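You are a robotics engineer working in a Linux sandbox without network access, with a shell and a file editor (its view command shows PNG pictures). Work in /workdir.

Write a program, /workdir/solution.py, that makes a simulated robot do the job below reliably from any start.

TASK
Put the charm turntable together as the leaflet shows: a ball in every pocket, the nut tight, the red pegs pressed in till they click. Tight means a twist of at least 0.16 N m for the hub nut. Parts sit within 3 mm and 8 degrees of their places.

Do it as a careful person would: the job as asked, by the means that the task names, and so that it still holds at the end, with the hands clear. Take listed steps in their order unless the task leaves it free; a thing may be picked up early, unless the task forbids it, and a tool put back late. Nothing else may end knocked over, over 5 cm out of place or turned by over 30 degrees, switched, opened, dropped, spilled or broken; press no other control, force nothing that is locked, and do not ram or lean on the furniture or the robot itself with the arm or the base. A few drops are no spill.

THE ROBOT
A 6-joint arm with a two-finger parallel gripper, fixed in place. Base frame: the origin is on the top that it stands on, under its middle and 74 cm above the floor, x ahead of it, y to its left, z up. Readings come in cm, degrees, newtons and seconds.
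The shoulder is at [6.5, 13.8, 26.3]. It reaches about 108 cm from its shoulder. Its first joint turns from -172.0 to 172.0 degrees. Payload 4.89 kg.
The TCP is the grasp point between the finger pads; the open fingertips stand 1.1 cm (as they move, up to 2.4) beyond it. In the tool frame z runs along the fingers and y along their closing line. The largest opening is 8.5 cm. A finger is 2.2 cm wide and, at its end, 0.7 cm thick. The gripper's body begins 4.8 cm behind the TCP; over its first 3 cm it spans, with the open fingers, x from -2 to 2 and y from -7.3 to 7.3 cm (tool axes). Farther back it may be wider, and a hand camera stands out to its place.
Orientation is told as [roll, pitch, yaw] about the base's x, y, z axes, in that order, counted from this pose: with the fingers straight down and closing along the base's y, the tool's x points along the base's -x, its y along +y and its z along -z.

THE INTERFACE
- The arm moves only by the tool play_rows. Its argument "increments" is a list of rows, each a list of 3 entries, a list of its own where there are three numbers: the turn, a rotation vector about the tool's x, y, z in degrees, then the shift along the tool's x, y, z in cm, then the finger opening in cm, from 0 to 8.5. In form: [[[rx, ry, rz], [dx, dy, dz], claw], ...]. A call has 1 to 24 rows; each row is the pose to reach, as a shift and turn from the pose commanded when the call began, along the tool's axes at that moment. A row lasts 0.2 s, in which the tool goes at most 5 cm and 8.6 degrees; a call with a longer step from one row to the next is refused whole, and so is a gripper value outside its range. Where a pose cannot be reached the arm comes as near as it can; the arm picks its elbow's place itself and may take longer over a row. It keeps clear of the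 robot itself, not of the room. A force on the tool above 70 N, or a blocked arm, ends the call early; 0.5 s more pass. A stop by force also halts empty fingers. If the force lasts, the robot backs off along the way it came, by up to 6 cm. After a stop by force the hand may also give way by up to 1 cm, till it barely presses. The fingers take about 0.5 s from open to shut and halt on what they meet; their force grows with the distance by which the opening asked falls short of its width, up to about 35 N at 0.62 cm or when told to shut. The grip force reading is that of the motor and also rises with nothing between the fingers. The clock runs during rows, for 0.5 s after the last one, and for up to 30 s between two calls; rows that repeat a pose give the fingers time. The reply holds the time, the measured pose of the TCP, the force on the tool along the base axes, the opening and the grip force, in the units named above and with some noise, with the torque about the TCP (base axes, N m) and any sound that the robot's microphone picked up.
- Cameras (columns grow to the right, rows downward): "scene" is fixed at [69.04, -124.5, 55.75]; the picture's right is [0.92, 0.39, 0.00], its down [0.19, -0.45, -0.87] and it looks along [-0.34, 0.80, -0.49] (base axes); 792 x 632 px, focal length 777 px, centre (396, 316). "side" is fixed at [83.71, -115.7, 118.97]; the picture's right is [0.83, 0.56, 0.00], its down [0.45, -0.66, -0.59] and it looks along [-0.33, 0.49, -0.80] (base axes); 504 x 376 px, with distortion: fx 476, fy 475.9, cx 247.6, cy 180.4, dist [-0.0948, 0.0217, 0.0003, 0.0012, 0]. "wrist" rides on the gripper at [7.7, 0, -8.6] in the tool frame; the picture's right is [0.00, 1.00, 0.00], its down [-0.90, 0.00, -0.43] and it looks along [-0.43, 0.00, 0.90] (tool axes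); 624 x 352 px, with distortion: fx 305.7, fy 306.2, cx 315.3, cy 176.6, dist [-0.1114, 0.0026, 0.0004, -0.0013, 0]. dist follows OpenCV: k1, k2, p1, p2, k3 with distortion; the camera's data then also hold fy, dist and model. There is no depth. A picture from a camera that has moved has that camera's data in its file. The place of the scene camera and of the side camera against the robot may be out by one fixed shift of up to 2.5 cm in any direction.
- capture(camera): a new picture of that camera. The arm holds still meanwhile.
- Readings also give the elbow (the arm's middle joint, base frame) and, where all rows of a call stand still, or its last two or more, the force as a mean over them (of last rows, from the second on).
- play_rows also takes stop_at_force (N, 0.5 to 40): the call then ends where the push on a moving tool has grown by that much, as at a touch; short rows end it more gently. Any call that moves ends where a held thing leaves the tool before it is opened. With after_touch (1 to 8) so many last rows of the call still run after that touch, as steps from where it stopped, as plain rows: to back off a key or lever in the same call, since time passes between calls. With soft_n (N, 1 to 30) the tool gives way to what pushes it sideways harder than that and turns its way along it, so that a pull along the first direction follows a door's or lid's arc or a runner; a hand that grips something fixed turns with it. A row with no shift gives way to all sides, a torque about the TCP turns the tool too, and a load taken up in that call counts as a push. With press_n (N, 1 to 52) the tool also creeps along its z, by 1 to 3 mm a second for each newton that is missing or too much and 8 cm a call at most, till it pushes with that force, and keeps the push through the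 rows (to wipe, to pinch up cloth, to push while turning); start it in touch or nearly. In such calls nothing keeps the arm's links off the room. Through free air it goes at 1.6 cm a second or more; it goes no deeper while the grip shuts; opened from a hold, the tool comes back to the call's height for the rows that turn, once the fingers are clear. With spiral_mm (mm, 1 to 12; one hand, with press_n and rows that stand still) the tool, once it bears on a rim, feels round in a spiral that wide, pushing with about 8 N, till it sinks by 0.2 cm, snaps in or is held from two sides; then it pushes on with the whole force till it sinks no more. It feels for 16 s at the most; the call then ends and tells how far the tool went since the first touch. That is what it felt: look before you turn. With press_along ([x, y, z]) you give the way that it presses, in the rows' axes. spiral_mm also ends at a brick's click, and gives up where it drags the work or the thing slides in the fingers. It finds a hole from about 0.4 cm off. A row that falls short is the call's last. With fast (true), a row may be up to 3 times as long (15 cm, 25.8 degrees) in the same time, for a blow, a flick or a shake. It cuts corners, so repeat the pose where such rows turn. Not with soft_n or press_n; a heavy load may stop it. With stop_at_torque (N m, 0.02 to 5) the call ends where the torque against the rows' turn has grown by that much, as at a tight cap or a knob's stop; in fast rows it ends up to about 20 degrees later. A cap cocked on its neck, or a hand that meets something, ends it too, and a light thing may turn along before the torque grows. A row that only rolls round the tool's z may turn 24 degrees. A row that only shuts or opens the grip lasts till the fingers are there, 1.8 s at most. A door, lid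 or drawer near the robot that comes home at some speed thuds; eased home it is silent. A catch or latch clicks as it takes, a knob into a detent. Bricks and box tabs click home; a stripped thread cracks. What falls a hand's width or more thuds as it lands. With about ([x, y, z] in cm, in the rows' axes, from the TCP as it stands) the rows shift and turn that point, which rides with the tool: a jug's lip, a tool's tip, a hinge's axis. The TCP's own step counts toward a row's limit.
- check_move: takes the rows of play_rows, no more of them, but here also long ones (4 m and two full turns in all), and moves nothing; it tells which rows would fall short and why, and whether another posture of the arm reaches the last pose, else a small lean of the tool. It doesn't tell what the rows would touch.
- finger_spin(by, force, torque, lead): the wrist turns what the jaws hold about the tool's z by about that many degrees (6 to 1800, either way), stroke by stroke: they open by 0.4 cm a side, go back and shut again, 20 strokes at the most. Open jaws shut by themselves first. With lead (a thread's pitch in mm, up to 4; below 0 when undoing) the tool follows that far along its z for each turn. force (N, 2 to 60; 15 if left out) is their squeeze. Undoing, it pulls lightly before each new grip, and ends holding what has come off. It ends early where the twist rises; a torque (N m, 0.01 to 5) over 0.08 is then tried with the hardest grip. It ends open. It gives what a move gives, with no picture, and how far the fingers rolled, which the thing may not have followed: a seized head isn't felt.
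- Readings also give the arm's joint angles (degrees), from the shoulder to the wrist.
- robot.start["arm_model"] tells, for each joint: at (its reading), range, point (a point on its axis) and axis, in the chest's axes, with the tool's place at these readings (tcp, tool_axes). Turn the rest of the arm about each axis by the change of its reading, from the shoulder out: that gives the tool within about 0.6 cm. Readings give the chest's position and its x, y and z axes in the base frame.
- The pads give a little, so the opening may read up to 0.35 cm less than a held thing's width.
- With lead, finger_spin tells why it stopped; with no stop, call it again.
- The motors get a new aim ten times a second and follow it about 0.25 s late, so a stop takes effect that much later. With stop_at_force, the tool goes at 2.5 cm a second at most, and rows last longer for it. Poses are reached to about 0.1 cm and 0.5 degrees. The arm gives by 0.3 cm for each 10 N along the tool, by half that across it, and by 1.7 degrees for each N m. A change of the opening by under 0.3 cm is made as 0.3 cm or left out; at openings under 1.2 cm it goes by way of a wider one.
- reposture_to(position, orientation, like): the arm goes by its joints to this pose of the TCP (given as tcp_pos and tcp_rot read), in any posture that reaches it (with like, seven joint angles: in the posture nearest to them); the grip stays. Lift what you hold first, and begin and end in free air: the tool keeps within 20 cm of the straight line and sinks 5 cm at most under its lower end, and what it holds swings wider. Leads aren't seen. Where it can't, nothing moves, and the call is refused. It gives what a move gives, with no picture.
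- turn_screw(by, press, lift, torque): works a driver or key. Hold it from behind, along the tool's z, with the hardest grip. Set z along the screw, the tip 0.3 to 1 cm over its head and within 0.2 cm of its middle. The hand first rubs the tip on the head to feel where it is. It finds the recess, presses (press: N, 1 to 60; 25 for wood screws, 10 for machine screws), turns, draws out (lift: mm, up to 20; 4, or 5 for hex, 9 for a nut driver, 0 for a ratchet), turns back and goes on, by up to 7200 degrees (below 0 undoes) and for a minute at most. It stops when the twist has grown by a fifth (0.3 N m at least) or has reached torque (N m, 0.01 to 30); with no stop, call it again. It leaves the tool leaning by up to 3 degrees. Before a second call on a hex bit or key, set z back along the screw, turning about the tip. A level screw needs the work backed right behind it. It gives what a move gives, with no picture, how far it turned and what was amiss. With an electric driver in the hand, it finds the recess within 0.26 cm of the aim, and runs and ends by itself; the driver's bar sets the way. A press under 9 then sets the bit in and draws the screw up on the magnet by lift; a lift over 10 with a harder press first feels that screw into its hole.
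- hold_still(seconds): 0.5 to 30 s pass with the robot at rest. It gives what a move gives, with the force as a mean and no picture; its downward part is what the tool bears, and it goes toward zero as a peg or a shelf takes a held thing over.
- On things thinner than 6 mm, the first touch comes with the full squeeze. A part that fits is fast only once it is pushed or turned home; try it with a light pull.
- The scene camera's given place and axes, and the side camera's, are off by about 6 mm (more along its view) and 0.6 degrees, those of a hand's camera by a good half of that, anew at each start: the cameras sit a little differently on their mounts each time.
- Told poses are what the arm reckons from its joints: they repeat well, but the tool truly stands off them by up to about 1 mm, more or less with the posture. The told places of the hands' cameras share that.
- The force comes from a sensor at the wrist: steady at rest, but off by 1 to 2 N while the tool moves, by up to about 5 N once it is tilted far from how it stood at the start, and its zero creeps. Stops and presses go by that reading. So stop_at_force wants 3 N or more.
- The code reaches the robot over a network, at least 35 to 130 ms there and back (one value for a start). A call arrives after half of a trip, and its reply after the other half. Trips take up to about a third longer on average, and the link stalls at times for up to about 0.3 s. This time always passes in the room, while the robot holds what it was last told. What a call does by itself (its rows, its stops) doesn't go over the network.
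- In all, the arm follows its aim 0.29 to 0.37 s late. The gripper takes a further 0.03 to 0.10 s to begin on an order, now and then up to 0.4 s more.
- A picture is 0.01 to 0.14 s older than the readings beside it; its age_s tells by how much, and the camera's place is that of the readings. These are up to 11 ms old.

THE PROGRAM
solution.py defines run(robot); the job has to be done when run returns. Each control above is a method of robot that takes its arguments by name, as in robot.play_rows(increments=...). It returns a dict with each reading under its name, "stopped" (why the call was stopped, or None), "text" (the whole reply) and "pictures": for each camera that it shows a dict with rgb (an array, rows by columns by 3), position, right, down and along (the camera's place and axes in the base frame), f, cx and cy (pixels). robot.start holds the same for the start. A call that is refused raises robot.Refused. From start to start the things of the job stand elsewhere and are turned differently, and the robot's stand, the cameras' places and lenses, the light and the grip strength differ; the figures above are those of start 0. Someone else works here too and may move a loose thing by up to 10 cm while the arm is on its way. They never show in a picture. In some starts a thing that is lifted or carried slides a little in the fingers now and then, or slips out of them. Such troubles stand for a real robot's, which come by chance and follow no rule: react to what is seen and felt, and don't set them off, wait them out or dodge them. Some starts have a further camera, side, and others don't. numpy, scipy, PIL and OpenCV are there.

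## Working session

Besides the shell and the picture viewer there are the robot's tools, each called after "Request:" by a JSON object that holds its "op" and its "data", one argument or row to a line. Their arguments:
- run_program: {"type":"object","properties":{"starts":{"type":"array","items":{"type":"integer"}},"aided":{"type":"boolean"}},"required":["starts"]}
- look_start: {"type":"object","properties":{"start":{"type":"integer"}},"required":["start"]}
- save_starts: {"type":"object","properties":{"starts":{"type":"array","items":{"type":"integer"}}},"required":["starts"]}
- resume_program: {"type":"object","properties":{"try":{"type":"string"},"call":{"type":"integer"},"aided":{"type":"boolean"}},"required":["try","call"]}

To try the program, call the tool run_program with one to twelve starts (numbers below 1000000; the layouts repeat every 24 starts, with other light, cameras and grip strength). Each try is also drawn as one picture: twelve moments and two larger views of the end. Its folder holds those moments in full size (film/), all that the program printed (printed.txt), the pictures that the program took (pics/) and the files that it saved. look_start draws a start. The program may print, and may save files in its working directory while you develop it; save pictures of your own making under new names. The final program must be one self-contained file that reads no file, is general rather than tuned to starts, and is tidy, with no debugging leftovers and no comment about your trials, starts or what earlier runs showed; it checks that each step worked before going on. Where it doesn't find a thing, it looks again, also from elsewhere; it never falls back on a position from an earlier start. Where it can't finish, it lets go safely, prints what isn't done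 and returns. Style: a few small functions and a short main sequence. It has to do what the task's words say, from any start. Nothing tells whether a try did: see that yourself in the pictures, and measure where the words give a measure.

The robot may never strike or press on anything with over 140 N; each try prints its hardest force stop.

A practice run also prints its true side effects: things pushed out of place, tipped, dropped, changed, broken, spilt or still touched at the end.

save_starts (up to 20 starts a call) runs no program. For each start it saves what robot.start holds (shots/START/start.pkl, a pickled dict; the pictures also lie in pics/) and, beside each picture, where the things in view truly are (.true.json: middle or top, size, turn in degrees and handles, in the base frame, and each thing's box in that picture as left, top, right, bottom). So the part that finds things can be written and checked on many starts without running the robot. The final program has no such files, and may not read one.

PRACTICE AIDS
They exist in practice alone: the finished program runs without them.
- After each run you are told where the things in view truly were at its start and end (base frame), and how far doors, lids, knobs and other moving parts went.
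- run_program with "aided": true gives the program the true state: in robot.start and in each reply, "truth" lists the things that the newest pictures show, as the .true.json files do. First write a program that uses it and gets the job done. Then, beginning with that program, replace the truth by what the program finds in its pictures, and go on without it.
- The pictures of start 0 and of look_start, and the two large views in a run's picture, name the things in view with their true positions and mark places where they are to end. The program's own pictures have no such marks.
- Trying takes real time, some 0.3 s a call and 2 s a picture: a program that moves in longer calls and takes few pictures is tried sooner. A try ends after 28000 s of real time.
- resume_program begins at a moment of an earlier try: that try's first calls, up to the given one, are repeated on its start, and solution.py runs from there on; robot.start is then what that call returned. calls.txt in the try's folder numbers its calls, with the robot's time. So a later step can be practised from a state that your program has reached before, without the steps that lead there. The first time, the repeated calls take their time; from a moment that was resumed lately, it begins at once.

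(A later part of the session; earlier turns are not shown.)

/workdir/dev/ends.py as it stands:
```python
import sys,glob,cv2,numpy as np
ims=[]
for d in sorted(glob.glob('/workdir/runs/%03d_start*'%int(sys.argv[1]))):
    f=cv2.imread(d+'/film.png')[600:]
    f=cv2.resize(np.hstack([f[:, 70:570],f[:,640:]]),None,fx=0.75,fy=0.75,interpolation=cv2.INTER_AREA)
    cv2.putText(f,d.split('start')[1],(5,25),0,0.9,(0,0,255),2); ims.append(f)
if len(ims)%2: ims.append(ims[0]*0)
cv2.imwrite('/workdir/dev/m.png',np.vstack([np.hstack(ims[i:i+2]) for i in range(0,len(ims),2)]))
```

Request:
{"op": "run_program", "data": {
  "starts": [480,482,484,486,488,490,491,494,496,498,500,501],
  "aided": false
}}

```text
start 480: the program ran to its end; ended at 1055 s after 509 calls; force stops 0; side effects: none; picture: runs/054_start480/film.png
truly, at the start (base frame, cm): turntable foot middle [26.9, -49.5, 4.6], turned 98.0 degrees; race ring middle [21.4, -68.1, 1.2], turned 104.0 degrees; ball cage middle [39.9, -67.8, 0.8], turned 88.0 degrees; steel ball middle [45.6, -39.7, 1.9], turned 94.0 degrees; steel ball middle [45.3, -35.5, 1.9], turned 94.0 degrees; steel ball middle [45.0, -31.3, 1.9], turned 94.0 degrees; steel ball middle [44.6, -27.1, 1.9], turned 94.0 degrees; steel ball middle [41.4, -40.0, 1.9], turned 94.0 degrees; steel ball middle [41.1, -35.8, 1.9], turned 94.0 degrees; steel ball middle [40.8, -31.6, 1.9], turned 94.0 degrees; steel ball middle [40.5, -27.4, 1.9], turned 94.0 degrees; turntable platter middle [21.9, -28.2, 1.3], turned 104.0 degrees; brass washer middle [22.0, -80.1, 2.3], turned 90.0 degrees; hub nut middle [40.4, -57.0, 0.9], turned 62.0 degrees; charm peg middle [43.5, -80.2, 2.9], turned 90.0 degrees; charm peg middle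 [38.5, -80.2, 2.9], turned 90.0 degrees
truly, at the end (base frame, cm): turntable foot middle [26.9, -49.5, 4.6], turned 98.0 degrees; race ring middle [27.0, -49.4, 2.9], turned 22.0 degrees; ball cage middle [26.9, -49.5, 3.9], turned 77.0 degrees; steel ball middle [22.6, -48.6, 3.9], turned 115.0 degrees; steel ball middle [26.0, -53.8, 3.9], turned 78.0 degrees; steel ball middle [27.8, -45.1, 3.9], turned 76.0 degrees; steel ball middle [29.4, -53.1, 3.9], turned 64.0 degrees; steel ball middle [24.6, -45.8, 3.9], turned 75.0 degrees; steel ball middle [30.6, -47.1, 3.9], turned 33.0 degrees; steel ball middle [23.2, -51.9, 3.9], turned 11.0 degrees; steel ball middle [31.2, -50.4, 3.9], turned 113.0 degrees; turntable platter middle [27.0, -49.5, 6.0], turned 111.0 degrees; brass washer middle [27.0, -49.5, 7.5], turned 99.0 degrees; hub nut middle [26.9, -49.5, 8.7], turned -92.0 degrees; charm peg middle [24.7, -54.6, 7.0], turned 73.0 degrees; charm peg middle [21.9, -47.2, 7.0], turned 117.0 degrees
race ring: the race ring is not in the fingers
ball cage: the fingers did not close on the ball cage

start 482: the program ran to its end; ended at 959 s after 473 calls; force stops 0; side effects: none; picture: runs/054_start482/film.png
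truly, at the start (base frame, cm): turntable foot middle [22.5, -45.4, 4.6], turned 85.0 degrees; race ring middle [13.5, -63.5, 1.2], turned 118.0 degrees; ball cage middle [33.2, -67.9, 0.8], turned 68.0 degrees; steel ball middle [41.7, -32.0, 1.9], turned 71.0 degrees; steel ball middle [43.0, -28.0, 1.9], turned 71.0 degrees; steel ball middle [44.4, -24.0, 1.9], turned 71.0 degrees; steel ball middle [45.7, -20.0, 1.9], turned 71.0 degrees; steel ball middle [37.7, -30.6, 1.9], turned 71.0 degrees; steel ball middle [39.1, -26.7, 1.9], turned 71.0 degrees; steel ball middle [40.4, -22.7, 1.9], turned 71.0 degrees; steel ball middle [41.7, -18.7, 1.9], turned 71.0 degrees; turntable platter middle [14.2, -27.0, 1.3], turned 92.0 degrees; brass washer middle [24.3, -80.6, 2.3], turned 83.0 degrees; hub nut middle [44.0, -49.2, 0.9], turned 89.0 degrees; charm peg middle [45.6, -83.4, 2.9], turned 83.0 degrees; charm peg middle [40.7, -82.7, 2.9], turned 83.0 degrees
truly, at the end (base frame, cm): turntable foot middle [22.5, -45.4, 4.6], turned 85.0 degrees; race ring middle [22.4, -45.4, 2.9], turned 127.0 degrees; ball cage middle [22.5, -45.4, 3.9], turned 63.0 degrees; steel ball middle [24.5, -41.5, 3.9], turned 40.0 degrees; steel ball middle [20.6, -49.3, 3.9], turned 47.0 degrees; steel ball middle [18.4, -46.9, 3.9], turned -17.0 degrees; steel ball middle [26.5, -47.3, 3.9], turned 66.0 degrees; steel ball middle [26.7, -44.0, 3.9], turned -8.0 degrees; steel ball middle [21.1, -41.3, 3.9], turned 44.0 degrees; steel ball middle [18.6, -43.5, 3.9], turned 73.0 degrees; steel ball middle [23.9, -49.6, 3.9], turned 30.0 degrees; turntable platter middle [22.5, -45.3, 6.0], turned 114.0 degrees; brass washer middle [22.5, -45.4, 7.5], turned 86.0 degrees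; hub nut middle [22.5, -45.4, 8.7], turned 140.0 degrees; charm peg middle [20.5, -50.6, 7.0], turned 67.0 degrees; charm peg middle [24.6, -40.2, 7.0], turned 71.0 degrees

start 484: the program ran to its end; ended at 901 s after 449 calls; force stops 0; side effects: none; picture: runs/054_start484/film.png
truly, at the start (base frame, cm): turntable foot middle [27.5, -48.0, 4.6], turned 88.0 degrees; race ring middle [17.4, -65.1, 1.2], turned 80.0 degrees; ball cage middle [38.7, -64.7, 0.8], turned 91.0 degrees; steel ball middle [46.0, -31.0, 1.9], turned 107.0 degrees; steel ball middle [44.8, -27.0, 1.9], turned 107.0 degrees; steel ball middle [43.6, -22.9, 1.9], turned 107.0 degrees; steel ball middle [42.4, -18.9, 1.9], turned 107.0 degrees; steel ball middle [42.0, -32.2, 1.9], turned 107.0 degrees; steel ball middle [40.8, -28.2, 1.9], turned 107.0 degrees; steel ball middle [39.6, -24.1, 1.9], turned 107.0 degrees; steel ball middle [38.4, -20.1, 1.9], turned 107.0 degrees; turntable platter middle [21.8, -27.4, 1.3], turned 64.0 degrees; brass washer middle [15.0, -82.5, 2.3], turned 102.0 degrees; hub nut middle [42.0, -43.3, 0.9], turned 54.0 degrees; charm peg middle [36.0, -78.1, 2.9], turned 102.0 degrees; charm peg middle [31.1, -79.1, 2.9], turned 102.0 degrees
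truly, at the end (base frame, cm): turntable foot middle [27.5, -47.9, 4.6], turned 88.0 degrees; race ring middle [27.4, -48.0, 2.9], turned 93.0 degrees; ball cage middle [27.5, -48.0, 3.9], turned 86.0 degrees; steel ball middle [31.8, -48.3, 3.9], turned 139.0 degrees; turntable platter middle [27.5, -48.0, 6.0], turned 75.0 degrees; brass washer middle [27.5, -48.0, 7.5], turned 128.0 degrees; hub nut middle [27.5, -47.9, 8.7], turned -144.0 degrees; charm peg middle [24.7, -43.1, 7.0], turned 105.0 degrees; charm peg middle [30.3, -52.8, 7.0], turned 112.0 degrees; charm peg middle [22.7, -50.8, 7.0], turned 61.0 degrees; charm peg middle [32.3, -45.1, 7.0], turned 67.0 degrees; ring rest middle [17.4, -65.1, 0.5], turned 80.0 degrees; turntable leaflet middle [-6.5, -55.1, 13.3], turned 85.0 degrees; ball block middle [42.1, -25.6, 0.7], turned 106.0 degrees; peg block middle [24.8, -80.5, 1.3], turned 102.0 degrees

start 486: the program ran to its end; ended at 1019 s after 489 calls; force stops 0; side effects: none; picture: runs/054_start486/film.png
truly, at the start (base frame, cm): turntable foot middle [24.7, -48.8, 4.6], turned 105.0 degrees; race ring middle [13.9, -67.4, 1.2], turned 101.0 degrees; ball cage middle [35.4, -67.3, 0.8], turned 95.0 degrees; steel ball middle [45.0, -39.0, 1.9], turned 97.0 degrees; steel ball middle [44.5, -34.8, 1.9], turned 97.0 degrees; steel ball middle [44.0, -30.7, 1.9], turned 97.0 degrees; steel ball middle [43.5, -26.5, 1.9], turned 97.0 degrees; steel ball middle [40.8, -39.5, 1.9], turned 97.0 degrees; steel ball middle [40.3, -35.3, 1.9], turned 97.0 degrees; steel ball middle [39.8, -31.1, 1.9], turned 97.0 degrees; steel ball middle [39.3, -27.0, 1.9], turned 97.0 degrees; turntable platter middle [26.0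, -24.3, 1.3], turned 90.0 degrees; brass washer middle [24.8, -80.7, 2.3], turned 81.0 degrees; hub nut middle [38.5, -47.1, 0.9], turned 83.0 degrees; charm peg middle [46.0, -84.1, 2.9], turned 81.0 degrees; charm peg middle [41.1, -83.3, 2.9], turned 81.0 degrees
truly, at the end (base frame, cm): turntable foot middle [24.7, -48.8, 4.6], turned 105.0 degrees; race ring middle [24.6, -48.8, 2.9], turned 37.0 degrees; ball cage middle [24.7, -48.7, 3.9], turned 88.0 degrees; steel ball middle [21.7, -45.5, 3.9], turned 82.0 degrees; steel ball middle [20.2, -48.5, 3.9], turned 129.0 degrees; steel ball middle [21.5, -51.7, 3.9], turned 34.0 degrees; steel ball middle [27.7, -51.9, 3.9], turned 73.0 degrees; steel ball middle [29.1, -48.9, 3.9], turned 132.0 degrees; steel ball middle [24.9, -44.3, 3.9], turned 74.0 degrees; steel ball middle [28.0, -45.7, 3.9], turned 37.0 degrees; steel ball middle [24.6, -53.1, 3.9], turned 67.0 degrees; turntable platter middle [24.7, -48.7, 6.0], turned 78.0 degrees; brass washer middle [24.7, -48.7, 7.5], turned 71.0 degrees; hub nut middle [24.7, -48.8, 8.7], turned -117.0 degrees; charm peg middle [27.7, -53.4, 7.0], turned 73.0 degrees; charm peg middle [29.4, -45.7, 7.0], turned 37.0 degrees
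race ring: the race ring is not in the fingers

start 488: the program ran to its end; ended at 987 s after 473 calls; force stops 0; side effects: none; picture: runs/054_start488/film.png
truly, at the start (base frame, cm): turntable foot middle [23.6, -49.1, 4.6], turned 111.0 degrees; race ring middle [14.6, -67.6, 1.2], turned 86.0 degrees; ball cage middle [34.9, -67.3, 0.8], turned 101.0 degrees; steel ball middle [41.2, -42.8, 1.9], turned 88.0 degrees; steel ball middle [41.3, -38.6, 1.9], turned 88.0 degrees; steel ball middle [41.4, -34.4, 1.9], turned 88.0 degrees; steel ball middle [41.6, -30.2, 1.9], turned 88.0 degrees; steel ball middle [37.0, -42.7, 1.9], turned 88.0 degrees; steel ball middle [37.1, -38.5, 1.9], turned 88.0 degrees; steel ball middle [37.2, -34.3, 1.9], turned 88.0 degrees; steel ball middle [37.4, -30.1, 1.9], turned 88.0 degrees; turntable platter middle [21.7, -23.1, 1.3], turned 120.0 degrees; brass washer middle [17.7, -79.5, 2.3], turned 93.0 degrees; hub nut middle [42.3, -54.3, 0.9], turned 66.0 degrees; charm peg middle [39.2, -78.2, 2.9], turned 93.0 degrees; charm peg middle [34.2, -78.5, 2.9], turned 93.0 degrees
truly, at the end (base frame, cm): turntable foot middle [23.6, -49.1, 4.6], turned 111.0 degrees; race ring middle [23.5, -49.1, 2.9], turned 97.0 degrees; ball cage middle [23.5, -49.1, 3.9], turned 94.0 degrees; steel ball middle [20.3, -46.2, 3.9], turned 87.0 degrees; steel ball middle [26.9, -51.9, 3.9], turned 83.0 degrees; steel ball middle [19.2, -49.4, 3.9], turned -2.0 degrees; steel ball middle [23.8, -53.4, 3.9], turned 54.0 degrees; steel ball middle [26.4, -45.8, 3.9], turned 138.0 degrees; steel ball middle [23.2, -44.7, 3.9], turned 74.0 degrees; steel ball middle [27.9, -48.8, 3.9], turned 123.0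 degrees; turntable platter middle [23.6, -49.1, 6.0], turned 118.0 degrees; brass washer middle [23.5, -49.1, 7.5], turned 100.0 degrees; hub nut middle [23.6, -49.1, 8.7], turned 127.0 degrees; charm peg middle [25.2, -43.7, 7.0], turned 87.0 degrees; charm peg middle [18.2, -47.5, 7.0], turned 131.0 degrees; charm peg middle [21.9, -54.5, 7.0], turned 89.0 degrees

start 490: the program ran to its end; ended at 894 s after 455 calls; force stops 0; side effects: none; picture: runs/054_start490/film.png
truly, at the start (base frame, cm): turntable foot middle [24.8, -48.5, 4.6], turned 103.0 degrees; race ring middle [19.0, -68.3, 1.2], turned 89.0 degrees; ball cage middle [38.4, -67.0, 0.8], turned 75.0 degrees; steel ball middle [38.8, -34.8, 1.9], turned 89.0 degrees; steel ball middle [38.9, -30.6, 1.9], turned 89.0 degrees; steel ball middle [39.0, -26.4, 1.9], turned 89.0 degrees; steel ball middle [39.0, -22.2, 1.9], turned 89.0 degrees; steel ball middle [34.6, -34.7, 1.9], turned 89.0 degrees; steel ball middle [34.7, -30.5, 1.9], turned 89.0 degrees; steel ball middle [34.8, -26.3, 1.9], turned 89.0 degrees; steel ball middle [34.8, -22.1, 1.9], turned 89.0 degrees; turntable platter middle [22.0, -29.4, 1.3], turned 84.0 degrees; brass washer middle [16.7, -80.9, 2.3], turned 83.0 degrees; hub nut middle [44.2, -47.9, 0.9], turned 61.0 degrees; charm peg middle [38.0, -83.7, 2.9], turned 83.0 degrees; charm peg middle [33.0, -83.0, 2.9], turned 83.0 degrees
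truly, at the end (base frame, cm): turntable foot middle [24.8, -48.5, 4.6], turned 103.0 degrees; race ring middle [24.8, -48.6, 2.9], turned 95.0 degrees; ball cage middle [24.8, -48.5, 3.9], turned 68.0 degrees; steel ball middle [28.9, -46.7, 3.9], turned 20.0 degrees; steel ball middle [20.8, -50.2, 3.9], turned 13.0 degrees; steel ball middle [26.6, -52.5, 3.9], turned 50.0 degrees; steel ball middle [28.9, -50.1, 3.9], turned 98.0 degrees; steel ball middle [26.5, -44.3, 3.9], turned 74.0 degrees; steel ball middle [23.1, -44.4, 3.9], turned 69.0 degrees; steel ball middle [23.3, -52.6, 3.9], turned 65.0 degrees; steel ball middle [20.8, -46.8, 3.9], turned 99.0 degrees; turntable platter middle [24.9, -48.5, 6.0], turned 88.0 degrees; brass washer middle [24.9, -48.5, 7.5], turned 93.0 degrees; hub nut middle [24.8, -48.5, 8.7], turned 114.0 degrees; charm peg middle [29.0, -44.7, 7.0], turned 48.0 degrees; charm peg middle [28.7, -52.6, 7.0], turned 94.0 degrees

start 491: the program ran to its end; ended at 1066 s after 520 calls; force stops 0; side effects: none; picture: runs/054_start491/film.png
truly, at the start (base frame, cm): turntable foot middle [28.3, 40.9, 4.6], turned -136.0 degrees; race ring middle [48.9, 45.2, 1.2], turned -142.0 degrees; ball cage middle [32.5, 58.9, 0.8], turned -136.0 degrees; steel ball middle [7.8, 40.9, 1.9], turned -112.0 degrees; steel ball middle [6.3, 37.0, 1.9], turned -112.0 degrees; steel ball middle [4.7, 33.1, 1.9], turned -112.0 degrees; steel ball middle [3.2, 29.2, 1.9], turned -112.0 degrees; steel ball middle [11.7, 39.3, 1.9], turned -112.0 degrees; steel ball middle [10.2, 35.4, 1.9], turned -112.0 degrees; steel ball middle [8.6, 31.5, 1.9], turned -112.0 degrees; steel ball middle [7.1, 27.6, 1.9],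 turned -112.0 degrees; turntable platter middle [17.5, 16.2, 1.3], turned -126.0 degrees; brass washer middle [51.3, 58.6, 2.3], turned -162.0 degrees; hub nut middle [23.4, 52.0, 0.9], turned -113.0 degrees; charm peg middle [44.8, 79.1, 2.9], turned -162.0 degrees; charm peg middle [46.3, 74.3, 2.9], turned -162.0 degrees
truly, at the end (base frame, cm): turntable foot middle [28.3, 40.9, 4.6], turned -136.0 degrees; race ring middle [28.4, 40.9, 2.9], turned -128.0 degrees; ball cage middle [28.3, 40.9, 3.9], turned -150.0 degrees; steel ball middle [27.1, 36.6, 3.9], turned -148.0 degrees; steel ball middle [30.5, 37.0, 3.9], turned -79.0 degrees; steel ball middle [32.5, 39.7, 3.9], turned -160.0 degrees; steel ball middle [24.5, 38.7, 3.9], turned -129.0 degrees; steel ball middle [24.0, 42.0, 3.9], turned -163.0 degrees; steel ball middle [29.4, 45.1, 3.9], turned -125.0 degrees; steel ball middle [26.1, 44.6, 3.9], turned -62.0 degrees; steel ball middle [32.1, 43.0, 3.9], turned -129.0 degrees; turntable platter middle [28.3, 40.9, 6.0], turned -97.0 degrees; brass washer middle [28.3, 40.9, 7.5], turned -159.0 degrees; hub nut middle [28.3, 40.9, 8.7], turned 76.0 degrees; charm peg middle [32.7, 44.3, 7.0], turned -173.0 degrees; charm peg middle [24.8, 45.4, 7.0], turned -111.0 degrees
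peg: the peg has slid in the fingers

start 494: the program ran to its end; ended at 966 s after 465 calls; force stops 0; side effects: none; picture: runs/054_start494/film.png
truly, at the start (base frame, cm): turntable foot middle [27.5, -47.8, 4.6], turned 91.0 degrees; race ring middle [17.0, -67.2, 1.2], turned 114.0 degrees; ball cage middle [35.8, -64.3, 0.8], turned 104.0 degrees; steel ball middle [43.1, -30.6, 1.9], turned 105.0 degrees; steel ball middle [42.0, -26.5, 1.9], turned 105.0 degrees; steel ball middle [41.0, -22.5, 1.9], turned 105.0 degrees; steel ball middle [39.9, -18.4, 1.9], turned 105.0 degrees; steel ball middle [39.0, -31.7, 1.9], turned 105.0 degrees; steel ball middle [38.0, -27.6, 1.9], turned 105.0 degrees; steel ball middle [36.9, -23.5, 1.9], turned 105.0 degrees; steel ball middle [35.8, -19.5, 1.9], turned 105.0 degrees; turntable platter middle [22.8, -26.1, 1.3], turned 88.0 degrees; brass washer middle [19.3, -80.6, 2.3], turned 71.0 degrees; hub nut middle [38.2, -49.9, 0.9], turned 90.0 degrees; charm peg middle [39.6, -87.6, 2.9], turned 71.0 degrees; charm peg middle [34.9, -85.9, 2.9], turned 71.0 degrees
truly, at the end (base frame, cm): turntable foot middle [27.5, -47.8, 4.6], turned 91.0 degrees; race ring middle [27.4, -47.9, 2.9], turned 126.0 degrees; ball cage middle [27.5, -47.9, 3.9], turned 98.0 degrees; steel ball middle [23.9, -45.3, 3.9], turned 115.0 degrees; steel ball middle [23.1, -48.5, 3.9], turned 10.0 degrees; steel ball middle [28.1, -52.2, 3.9], turned 91.0 degrees; steel ball middle [26.9, -43.5, 3.9], turned 83.0 degrees; steel ball middle [24.9, -51.4, 3.9], turned 61.0 degrees; steel ball middle [31.0, -50.5, 3.9], turned 99.0 degrees; turntable platter middle [27.4, -47.8, 6.0], turned 87.0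 degrees; brass washer middle [27.4, -47.8, 7.5], turned 76.0 degrees; hub nut middle [27.5, -47.8, 8.7], turned -88.0 degrees; charm peg middle [31.2, -52.0, 7.0], turned 77.0 degrees; charm peg middle [31.6, -44.0, 7.0], turned 38.0 degrees; charm peg middle [23.2, -51.5, 7.0], turned 40.0 degrees; charm peg middle [23.7, -43.6, 7.0], turned 85.0 degrees

start 496: the program ran to its end; ended at 994 s after 474 calls; force stops 0; side effects: none; picture: runs/054_start496/film.png
truly, at the start (base frame, cm): turntable foot middle [25.7, -48.9, 4.6], turned 76.0 degrees; race ring middle [22.3, -68.6, 1.2], turned 98.0 degrees; ball cage middle [42.8, -59.3, 0.8], turned 89.0 degrees; steel ball middle [42.9, -30.5, 1.9], turned 101.0 degrees; steel ball middle [42.1, -26.3, 1.9], turned 101.0 degrees; steel ball middle [41.3, -22.2, 1.9], turned 101.0 degrees; steel ball middle [40.5, -18.1, 1.9], turned 101.0 degrees; steel ball middle [38.7, -31.2, 1.9], turned 101.0 degrees; steel ball middle [38.0, -27.1, 1.9], turned 101.0 degrees; steel ball middle [37.2, -23.0, 1.9], turned 101.0 degrees; steel ball middle [36.4, -18.9, 1.9], turned 101.0 degrees; turntable platter middle [22.1, -22.4, 1.3], turned 79.0 degrees; brass washer middle [23.7, -80.7, 2.3], turned 79.0 degrees; hub nut middle [44.7, -41.6, 0.9], turned 112.0 degrees; charm peg middle [44.8, -84.7, 2.9], turned 79.0 degrees; charm peg middle [39.9, -83.7, 2.9], turned 79.0 degrees
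truly, at the end (base frame, cm): turntable foot middle [25.7, -48.9, 4.6], turned 76.0 degrees; race ring middle [25.7, -49.0, 2.9], turned 104.0 degrees; ball cage middle [25.7, -48.9, 3.9], turned 76.0 degrees; steel ball middle [22.0, -51.2, 3.9], turned 30.0 degrees; steel ball middle [21.5, -47.9, 3.9], turned 126.0 degrees; steel ball middle [30.0, -50.0, 3.9], turned 116.0 degrees; steel ball middle [24.7, -53.1, 3.9], turned 64.0 degrees; steel ball middle [29.5, -46.7, 3.9], turned 43.0 degrees; steel ball middle [23.5, -45.2, 3.9], turned 76.0 degrees; steel ball middle [28.0, -52.7, 3.9], turned 76.0 degrees; steel ball middle [26.8, -44.6, 3.9], turned 68.0 degrees; turntable platter middle [25.7, -48.9, 6.0], turned 75.0 degrees; brass washer middle [25.7, -48.9, 7.5], turned 75.0 degrees; hub nut middle [25.7, -48.9, 8.7], turned 168.0 degrees; charm peg middle [28.5, -53.8, 7.0], turned 73.0 degrees; charm peg middle [30.6, -46.1, 7.0], turned 32.0 degrees

start 498: the program ran to its end; ended at 969 s after 475 calls; force stops 0; side effects: none; picture: runs/054_start498/film.png
truly, at the start (base frame, cm): turntable foot middle [23.9, -49.1, 4.6], turned 79.0 degrees; race ring middle [19.6, -66.3, 1.2], turned 92.0 degrees; ball cage middle [40.5, -68.0, 0.8], turned 111.0 degrees; steel ball middle [40.5, -31.4, 1.9], turned 69.0 degrees; steel ball middle [42.0, -27.5, 1.9], turned 69.0 degrees; steel ball middle [43.5, -23.6, 1.9], turned 69.0 degrees; steel ball middle [45.0, -19.6, 1.9], turned 69.0 degrees; steel ball middle [36.6, -29.9, 1.9], turned 69.0 degrees; steel ball middle [38.1, -26.0, 1.9], turned 69.0 degrees; steel ball middle [39.6, -22.0, 1.9], turned 69.0 degrees; steel ball middle [41.1, -18.1, 1.9],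 turned 69.0 degrees; turntable platter middle [23.5, -22.7, 1.3], turned 97.0 degrees; brass washer middle [6.4, -81.7, 2.3], turned 92.0 degrees; hub nut middle [40.9, -55.2, 0.9], turned 58.0 degrees; charm peg middle [27.9, -80.8, 2.9], turned 92.0 degrees; charm peg middle [22.9, -81.0, 2.9], turned 92.0 degrees
truly, at the end (base frame, cm): turntable foot middle [23.9, -49.0, 4.6], turned 79.0 degrees; race ring middle [23.8, -49.1, 2.9], turned 97.0 degrees; ball cage middle [23.9, -49.1, 3.9], turned 104.0 degrees; steel ball middle [28.2, -48.1, 3.9], turned -13.0 degrees; steel ball middle [20.1, -46.9, 3.9], turned 75.0 degrees; steel ball middle [21.7, -52.9, 3.9], turned 21.0 degrees; steel ball middle [27.7, -51.3, 3.9], turned 57.0 degrees; steel ball middle [22.8, -44.8, 3.9], turned 47.0 degrees; steel ball middle [26.2, -45.3, 3.9], turned 32.0 degrees; steel ball middle [19.6, -50.2, 3.9], turned -18.0 degrees; steel ball middle [25.0, -53.4, 3.9], turned 32.0 degrees; turntable platter middle [23.8, -49.0, 6.0], turned 94.0 degrees; brass washer middle [23.9, -49.0, 7.5], turned 109.0 degrees; hub nut middle [23.9, -49.0, 8.7], turned 116.0 degrees; charm peg middle [28.1, -52.7, 7.0], turned 111.0 degrees; charm peg middle [27.5, -44.8, 7.0], turned 75.0 degrees

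start 500: the program ran to its end; ended at 1154 s after 522 calls; force stops 0; side effects: none; picture: runs/054_start500/film.png
truly, at the start (base frame, cm): turntable foot middle [24.2, -46.9, 4.6], turned 86.0 degrees; race ring middle [19.7, -64.1, 1.2], turned 97.0 degrees; ball cage middle [41.2, -69.1, 0.8], turned 85.0 degrees; steel ball middle [41.4, -33.0, 1.9], turned 76.0 degrees; steel ball middle [42.4, -29.0, 1.9], turned 76.0 degrees; steel ball middle [43.5, -24.9, 1.9], turned 76.0 degrees; steel ball middle [44.5, -20.8, 1.9], turned 76.0 degrees; steel ball middle [37.3, -32.0, 1.9], turned 76.0 degrees; steel ball middle [38.4, -27.9, 1.9], turned 76.0 degrees; steel ball middle [39.4, -23.8, 1.9], turned 76.0 degrees; steel ball middle [40.5, -19.8, 1.9], turned 76.0 degrees; turntable platter middle [20.5, -25.4, 1.3], turned 83.0 degrees; brass washer middle [16.3, -83.0, 2.3], turned 90.0 degrees; hub nut middle [38.9, -52.7, 0.9], turned 114.0 degrees; charm peg middle [37.8, -83.2, 2.9], turned 90.0 degrees; charm peg middle [32.8, -83.2, 2.9], turned 90.0 degrees
truly, at the end (base frame, cm): turntable foot middle [24.2, -46.9, 4.6], turned 86.0 degrees; race ring middle [24.1, -46.9, 2.9], turned 104.0 degrees; ball cage middle [24.3, -46.9, 3.9], turned 73.0 degrees; steel ball middle [25.5, -42.6, 3.9], turned 44.0 degrees; steel ball middle [28.1, -44.8, 3.9], turned 10.0 degrees; turntable platter middle [24.2, -46.8, 6.0], turned 84.0 degrees; brass washer middle [24.2, -46.8, 7.5], turned 100.0 degrees; hub nut middle [24.2, -46.9, 8.7], turned -57.0 degrees; charm peg middle [27.8, -51.2, 7.0], turned 95.0 degrees; charm peg middle [28.6, -43.3, 7.0], turned 56.0 degrees; charm peg middle [19.9, -50.4, 7.0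], turned 59.0 degrees; charm peg middle [20.7, -42.5, 7.0], turned 98.0 degrees; ring rest middle [19.8, -64.1, 0.5], turned 97.0 degrees; turntable leaflet middle [-3.9, -51.6, 13.3], turned 99.0 degrees; ball block middle [40.8, -26.5, 0.7], turned 76.0 degrees
peg: the peg is not in the fingers

start 501: the program ran to its end; ended at 1032 s after 494 calls; force stops 0; side effects: none; picture: runs/054_start501/film.png
truly, at the start (base frame, cm): turntable foot middle [23.5, -48.3, 4.6], turned 127.0 degrees; race ring middle [21.8, -66.7, 1.2], turned 97.0 degrees; ball cage middle [41.9, -65.0, 0.8], turned 84.0 degrees; steel ball middle [42.6, -32.3, 1.9], turned 74.0 degrees; steel ball middle [43.7, -28.3, 1.9], turned 74.0 degrees; steel ball middle [44.9, -24.2, 1.9], turned 74.0 degrees; steel ball middle [46.1, -20.2, 1.9], turned 74.0 degrees; steel ball middle [38.5, -31.1, 1.9], turned 74.0 degrees; steel ball middle [39.7, -27.1, 1.9], turned 74.0 degrees; steel ball middle [40.9, -23.1, 1.9], turned 74.0 degrees; steel ball middle [42.0, -19.0, 1.9], turned 74.0 degrees; turntable platter middle [21.6, -22.6, 1.3], turned 115.0 degrees; brass washer middle [25.0, -82.0, 2.3], turned 86.0 degrees; hub nut middle [37.3, -51.3, 0.9], turned 104.0 degrees; charm peg middle [46.5, -83.6, 2.9], turned 86.0 degrees; charm peg middle [41.5, -83.2, 2.9], turned 86.0 degrees
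truly, at the end (base frame, cm): turntable foot middle [23.5, -48.3, 4.6], turned 127.0 degrees; race ring middle [23.5, -48.3, 2.9], turned 101.0 degrees; ball cage middle [23.6, -48.3, 3.9], turned 72.0 degrees; steel ball middle [24.9, -44.1, 3.9], turned 63.0 degrees; steel ball middle [19.4, -47.0, 3.9], turned 86.0 degrees; steel ball middle [19.7, -50.3, 3.9], turned -6.0 degrees; steel ball middle [25.7, -52.1, 3.9], turned 36.0 degrees; steel ball middle [27.5, -46.2, 3.9], turned 8.0 degrees; steel ball middle [21.5, -44.4, 3.9], turned 46.0 degrees; steel ball middle [22.3, -52.5, 3.9], turned 26.0 degrees; steel ball middle [27.8, -49.5, 3.9], turned 82.0 degrees; turntable platter middle [23.5, -48.3, 6.0], turned 122.0 degrees; brass washer middle [23.5, -48.3, 7.5], turned 90.0 degrees; hub nut middle [23.5, -48.3, 8.7], turned -68.0 degrees; charm peg middle [24.8, -42.8, 7.0], turned 81.0 degrees; charm peg middle [18.1, -47.0, 7.0], turned 122.0 degrees
```

```bash
cd /workdir && cmp solution.py dev/solution_v7.py && echo same && python3 dev/ends.py 54 && ls -la dev/m.png
```

```text
same
-rw-r--r-- 1 agent agent 3981948 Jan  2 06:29 dev/m.png
```

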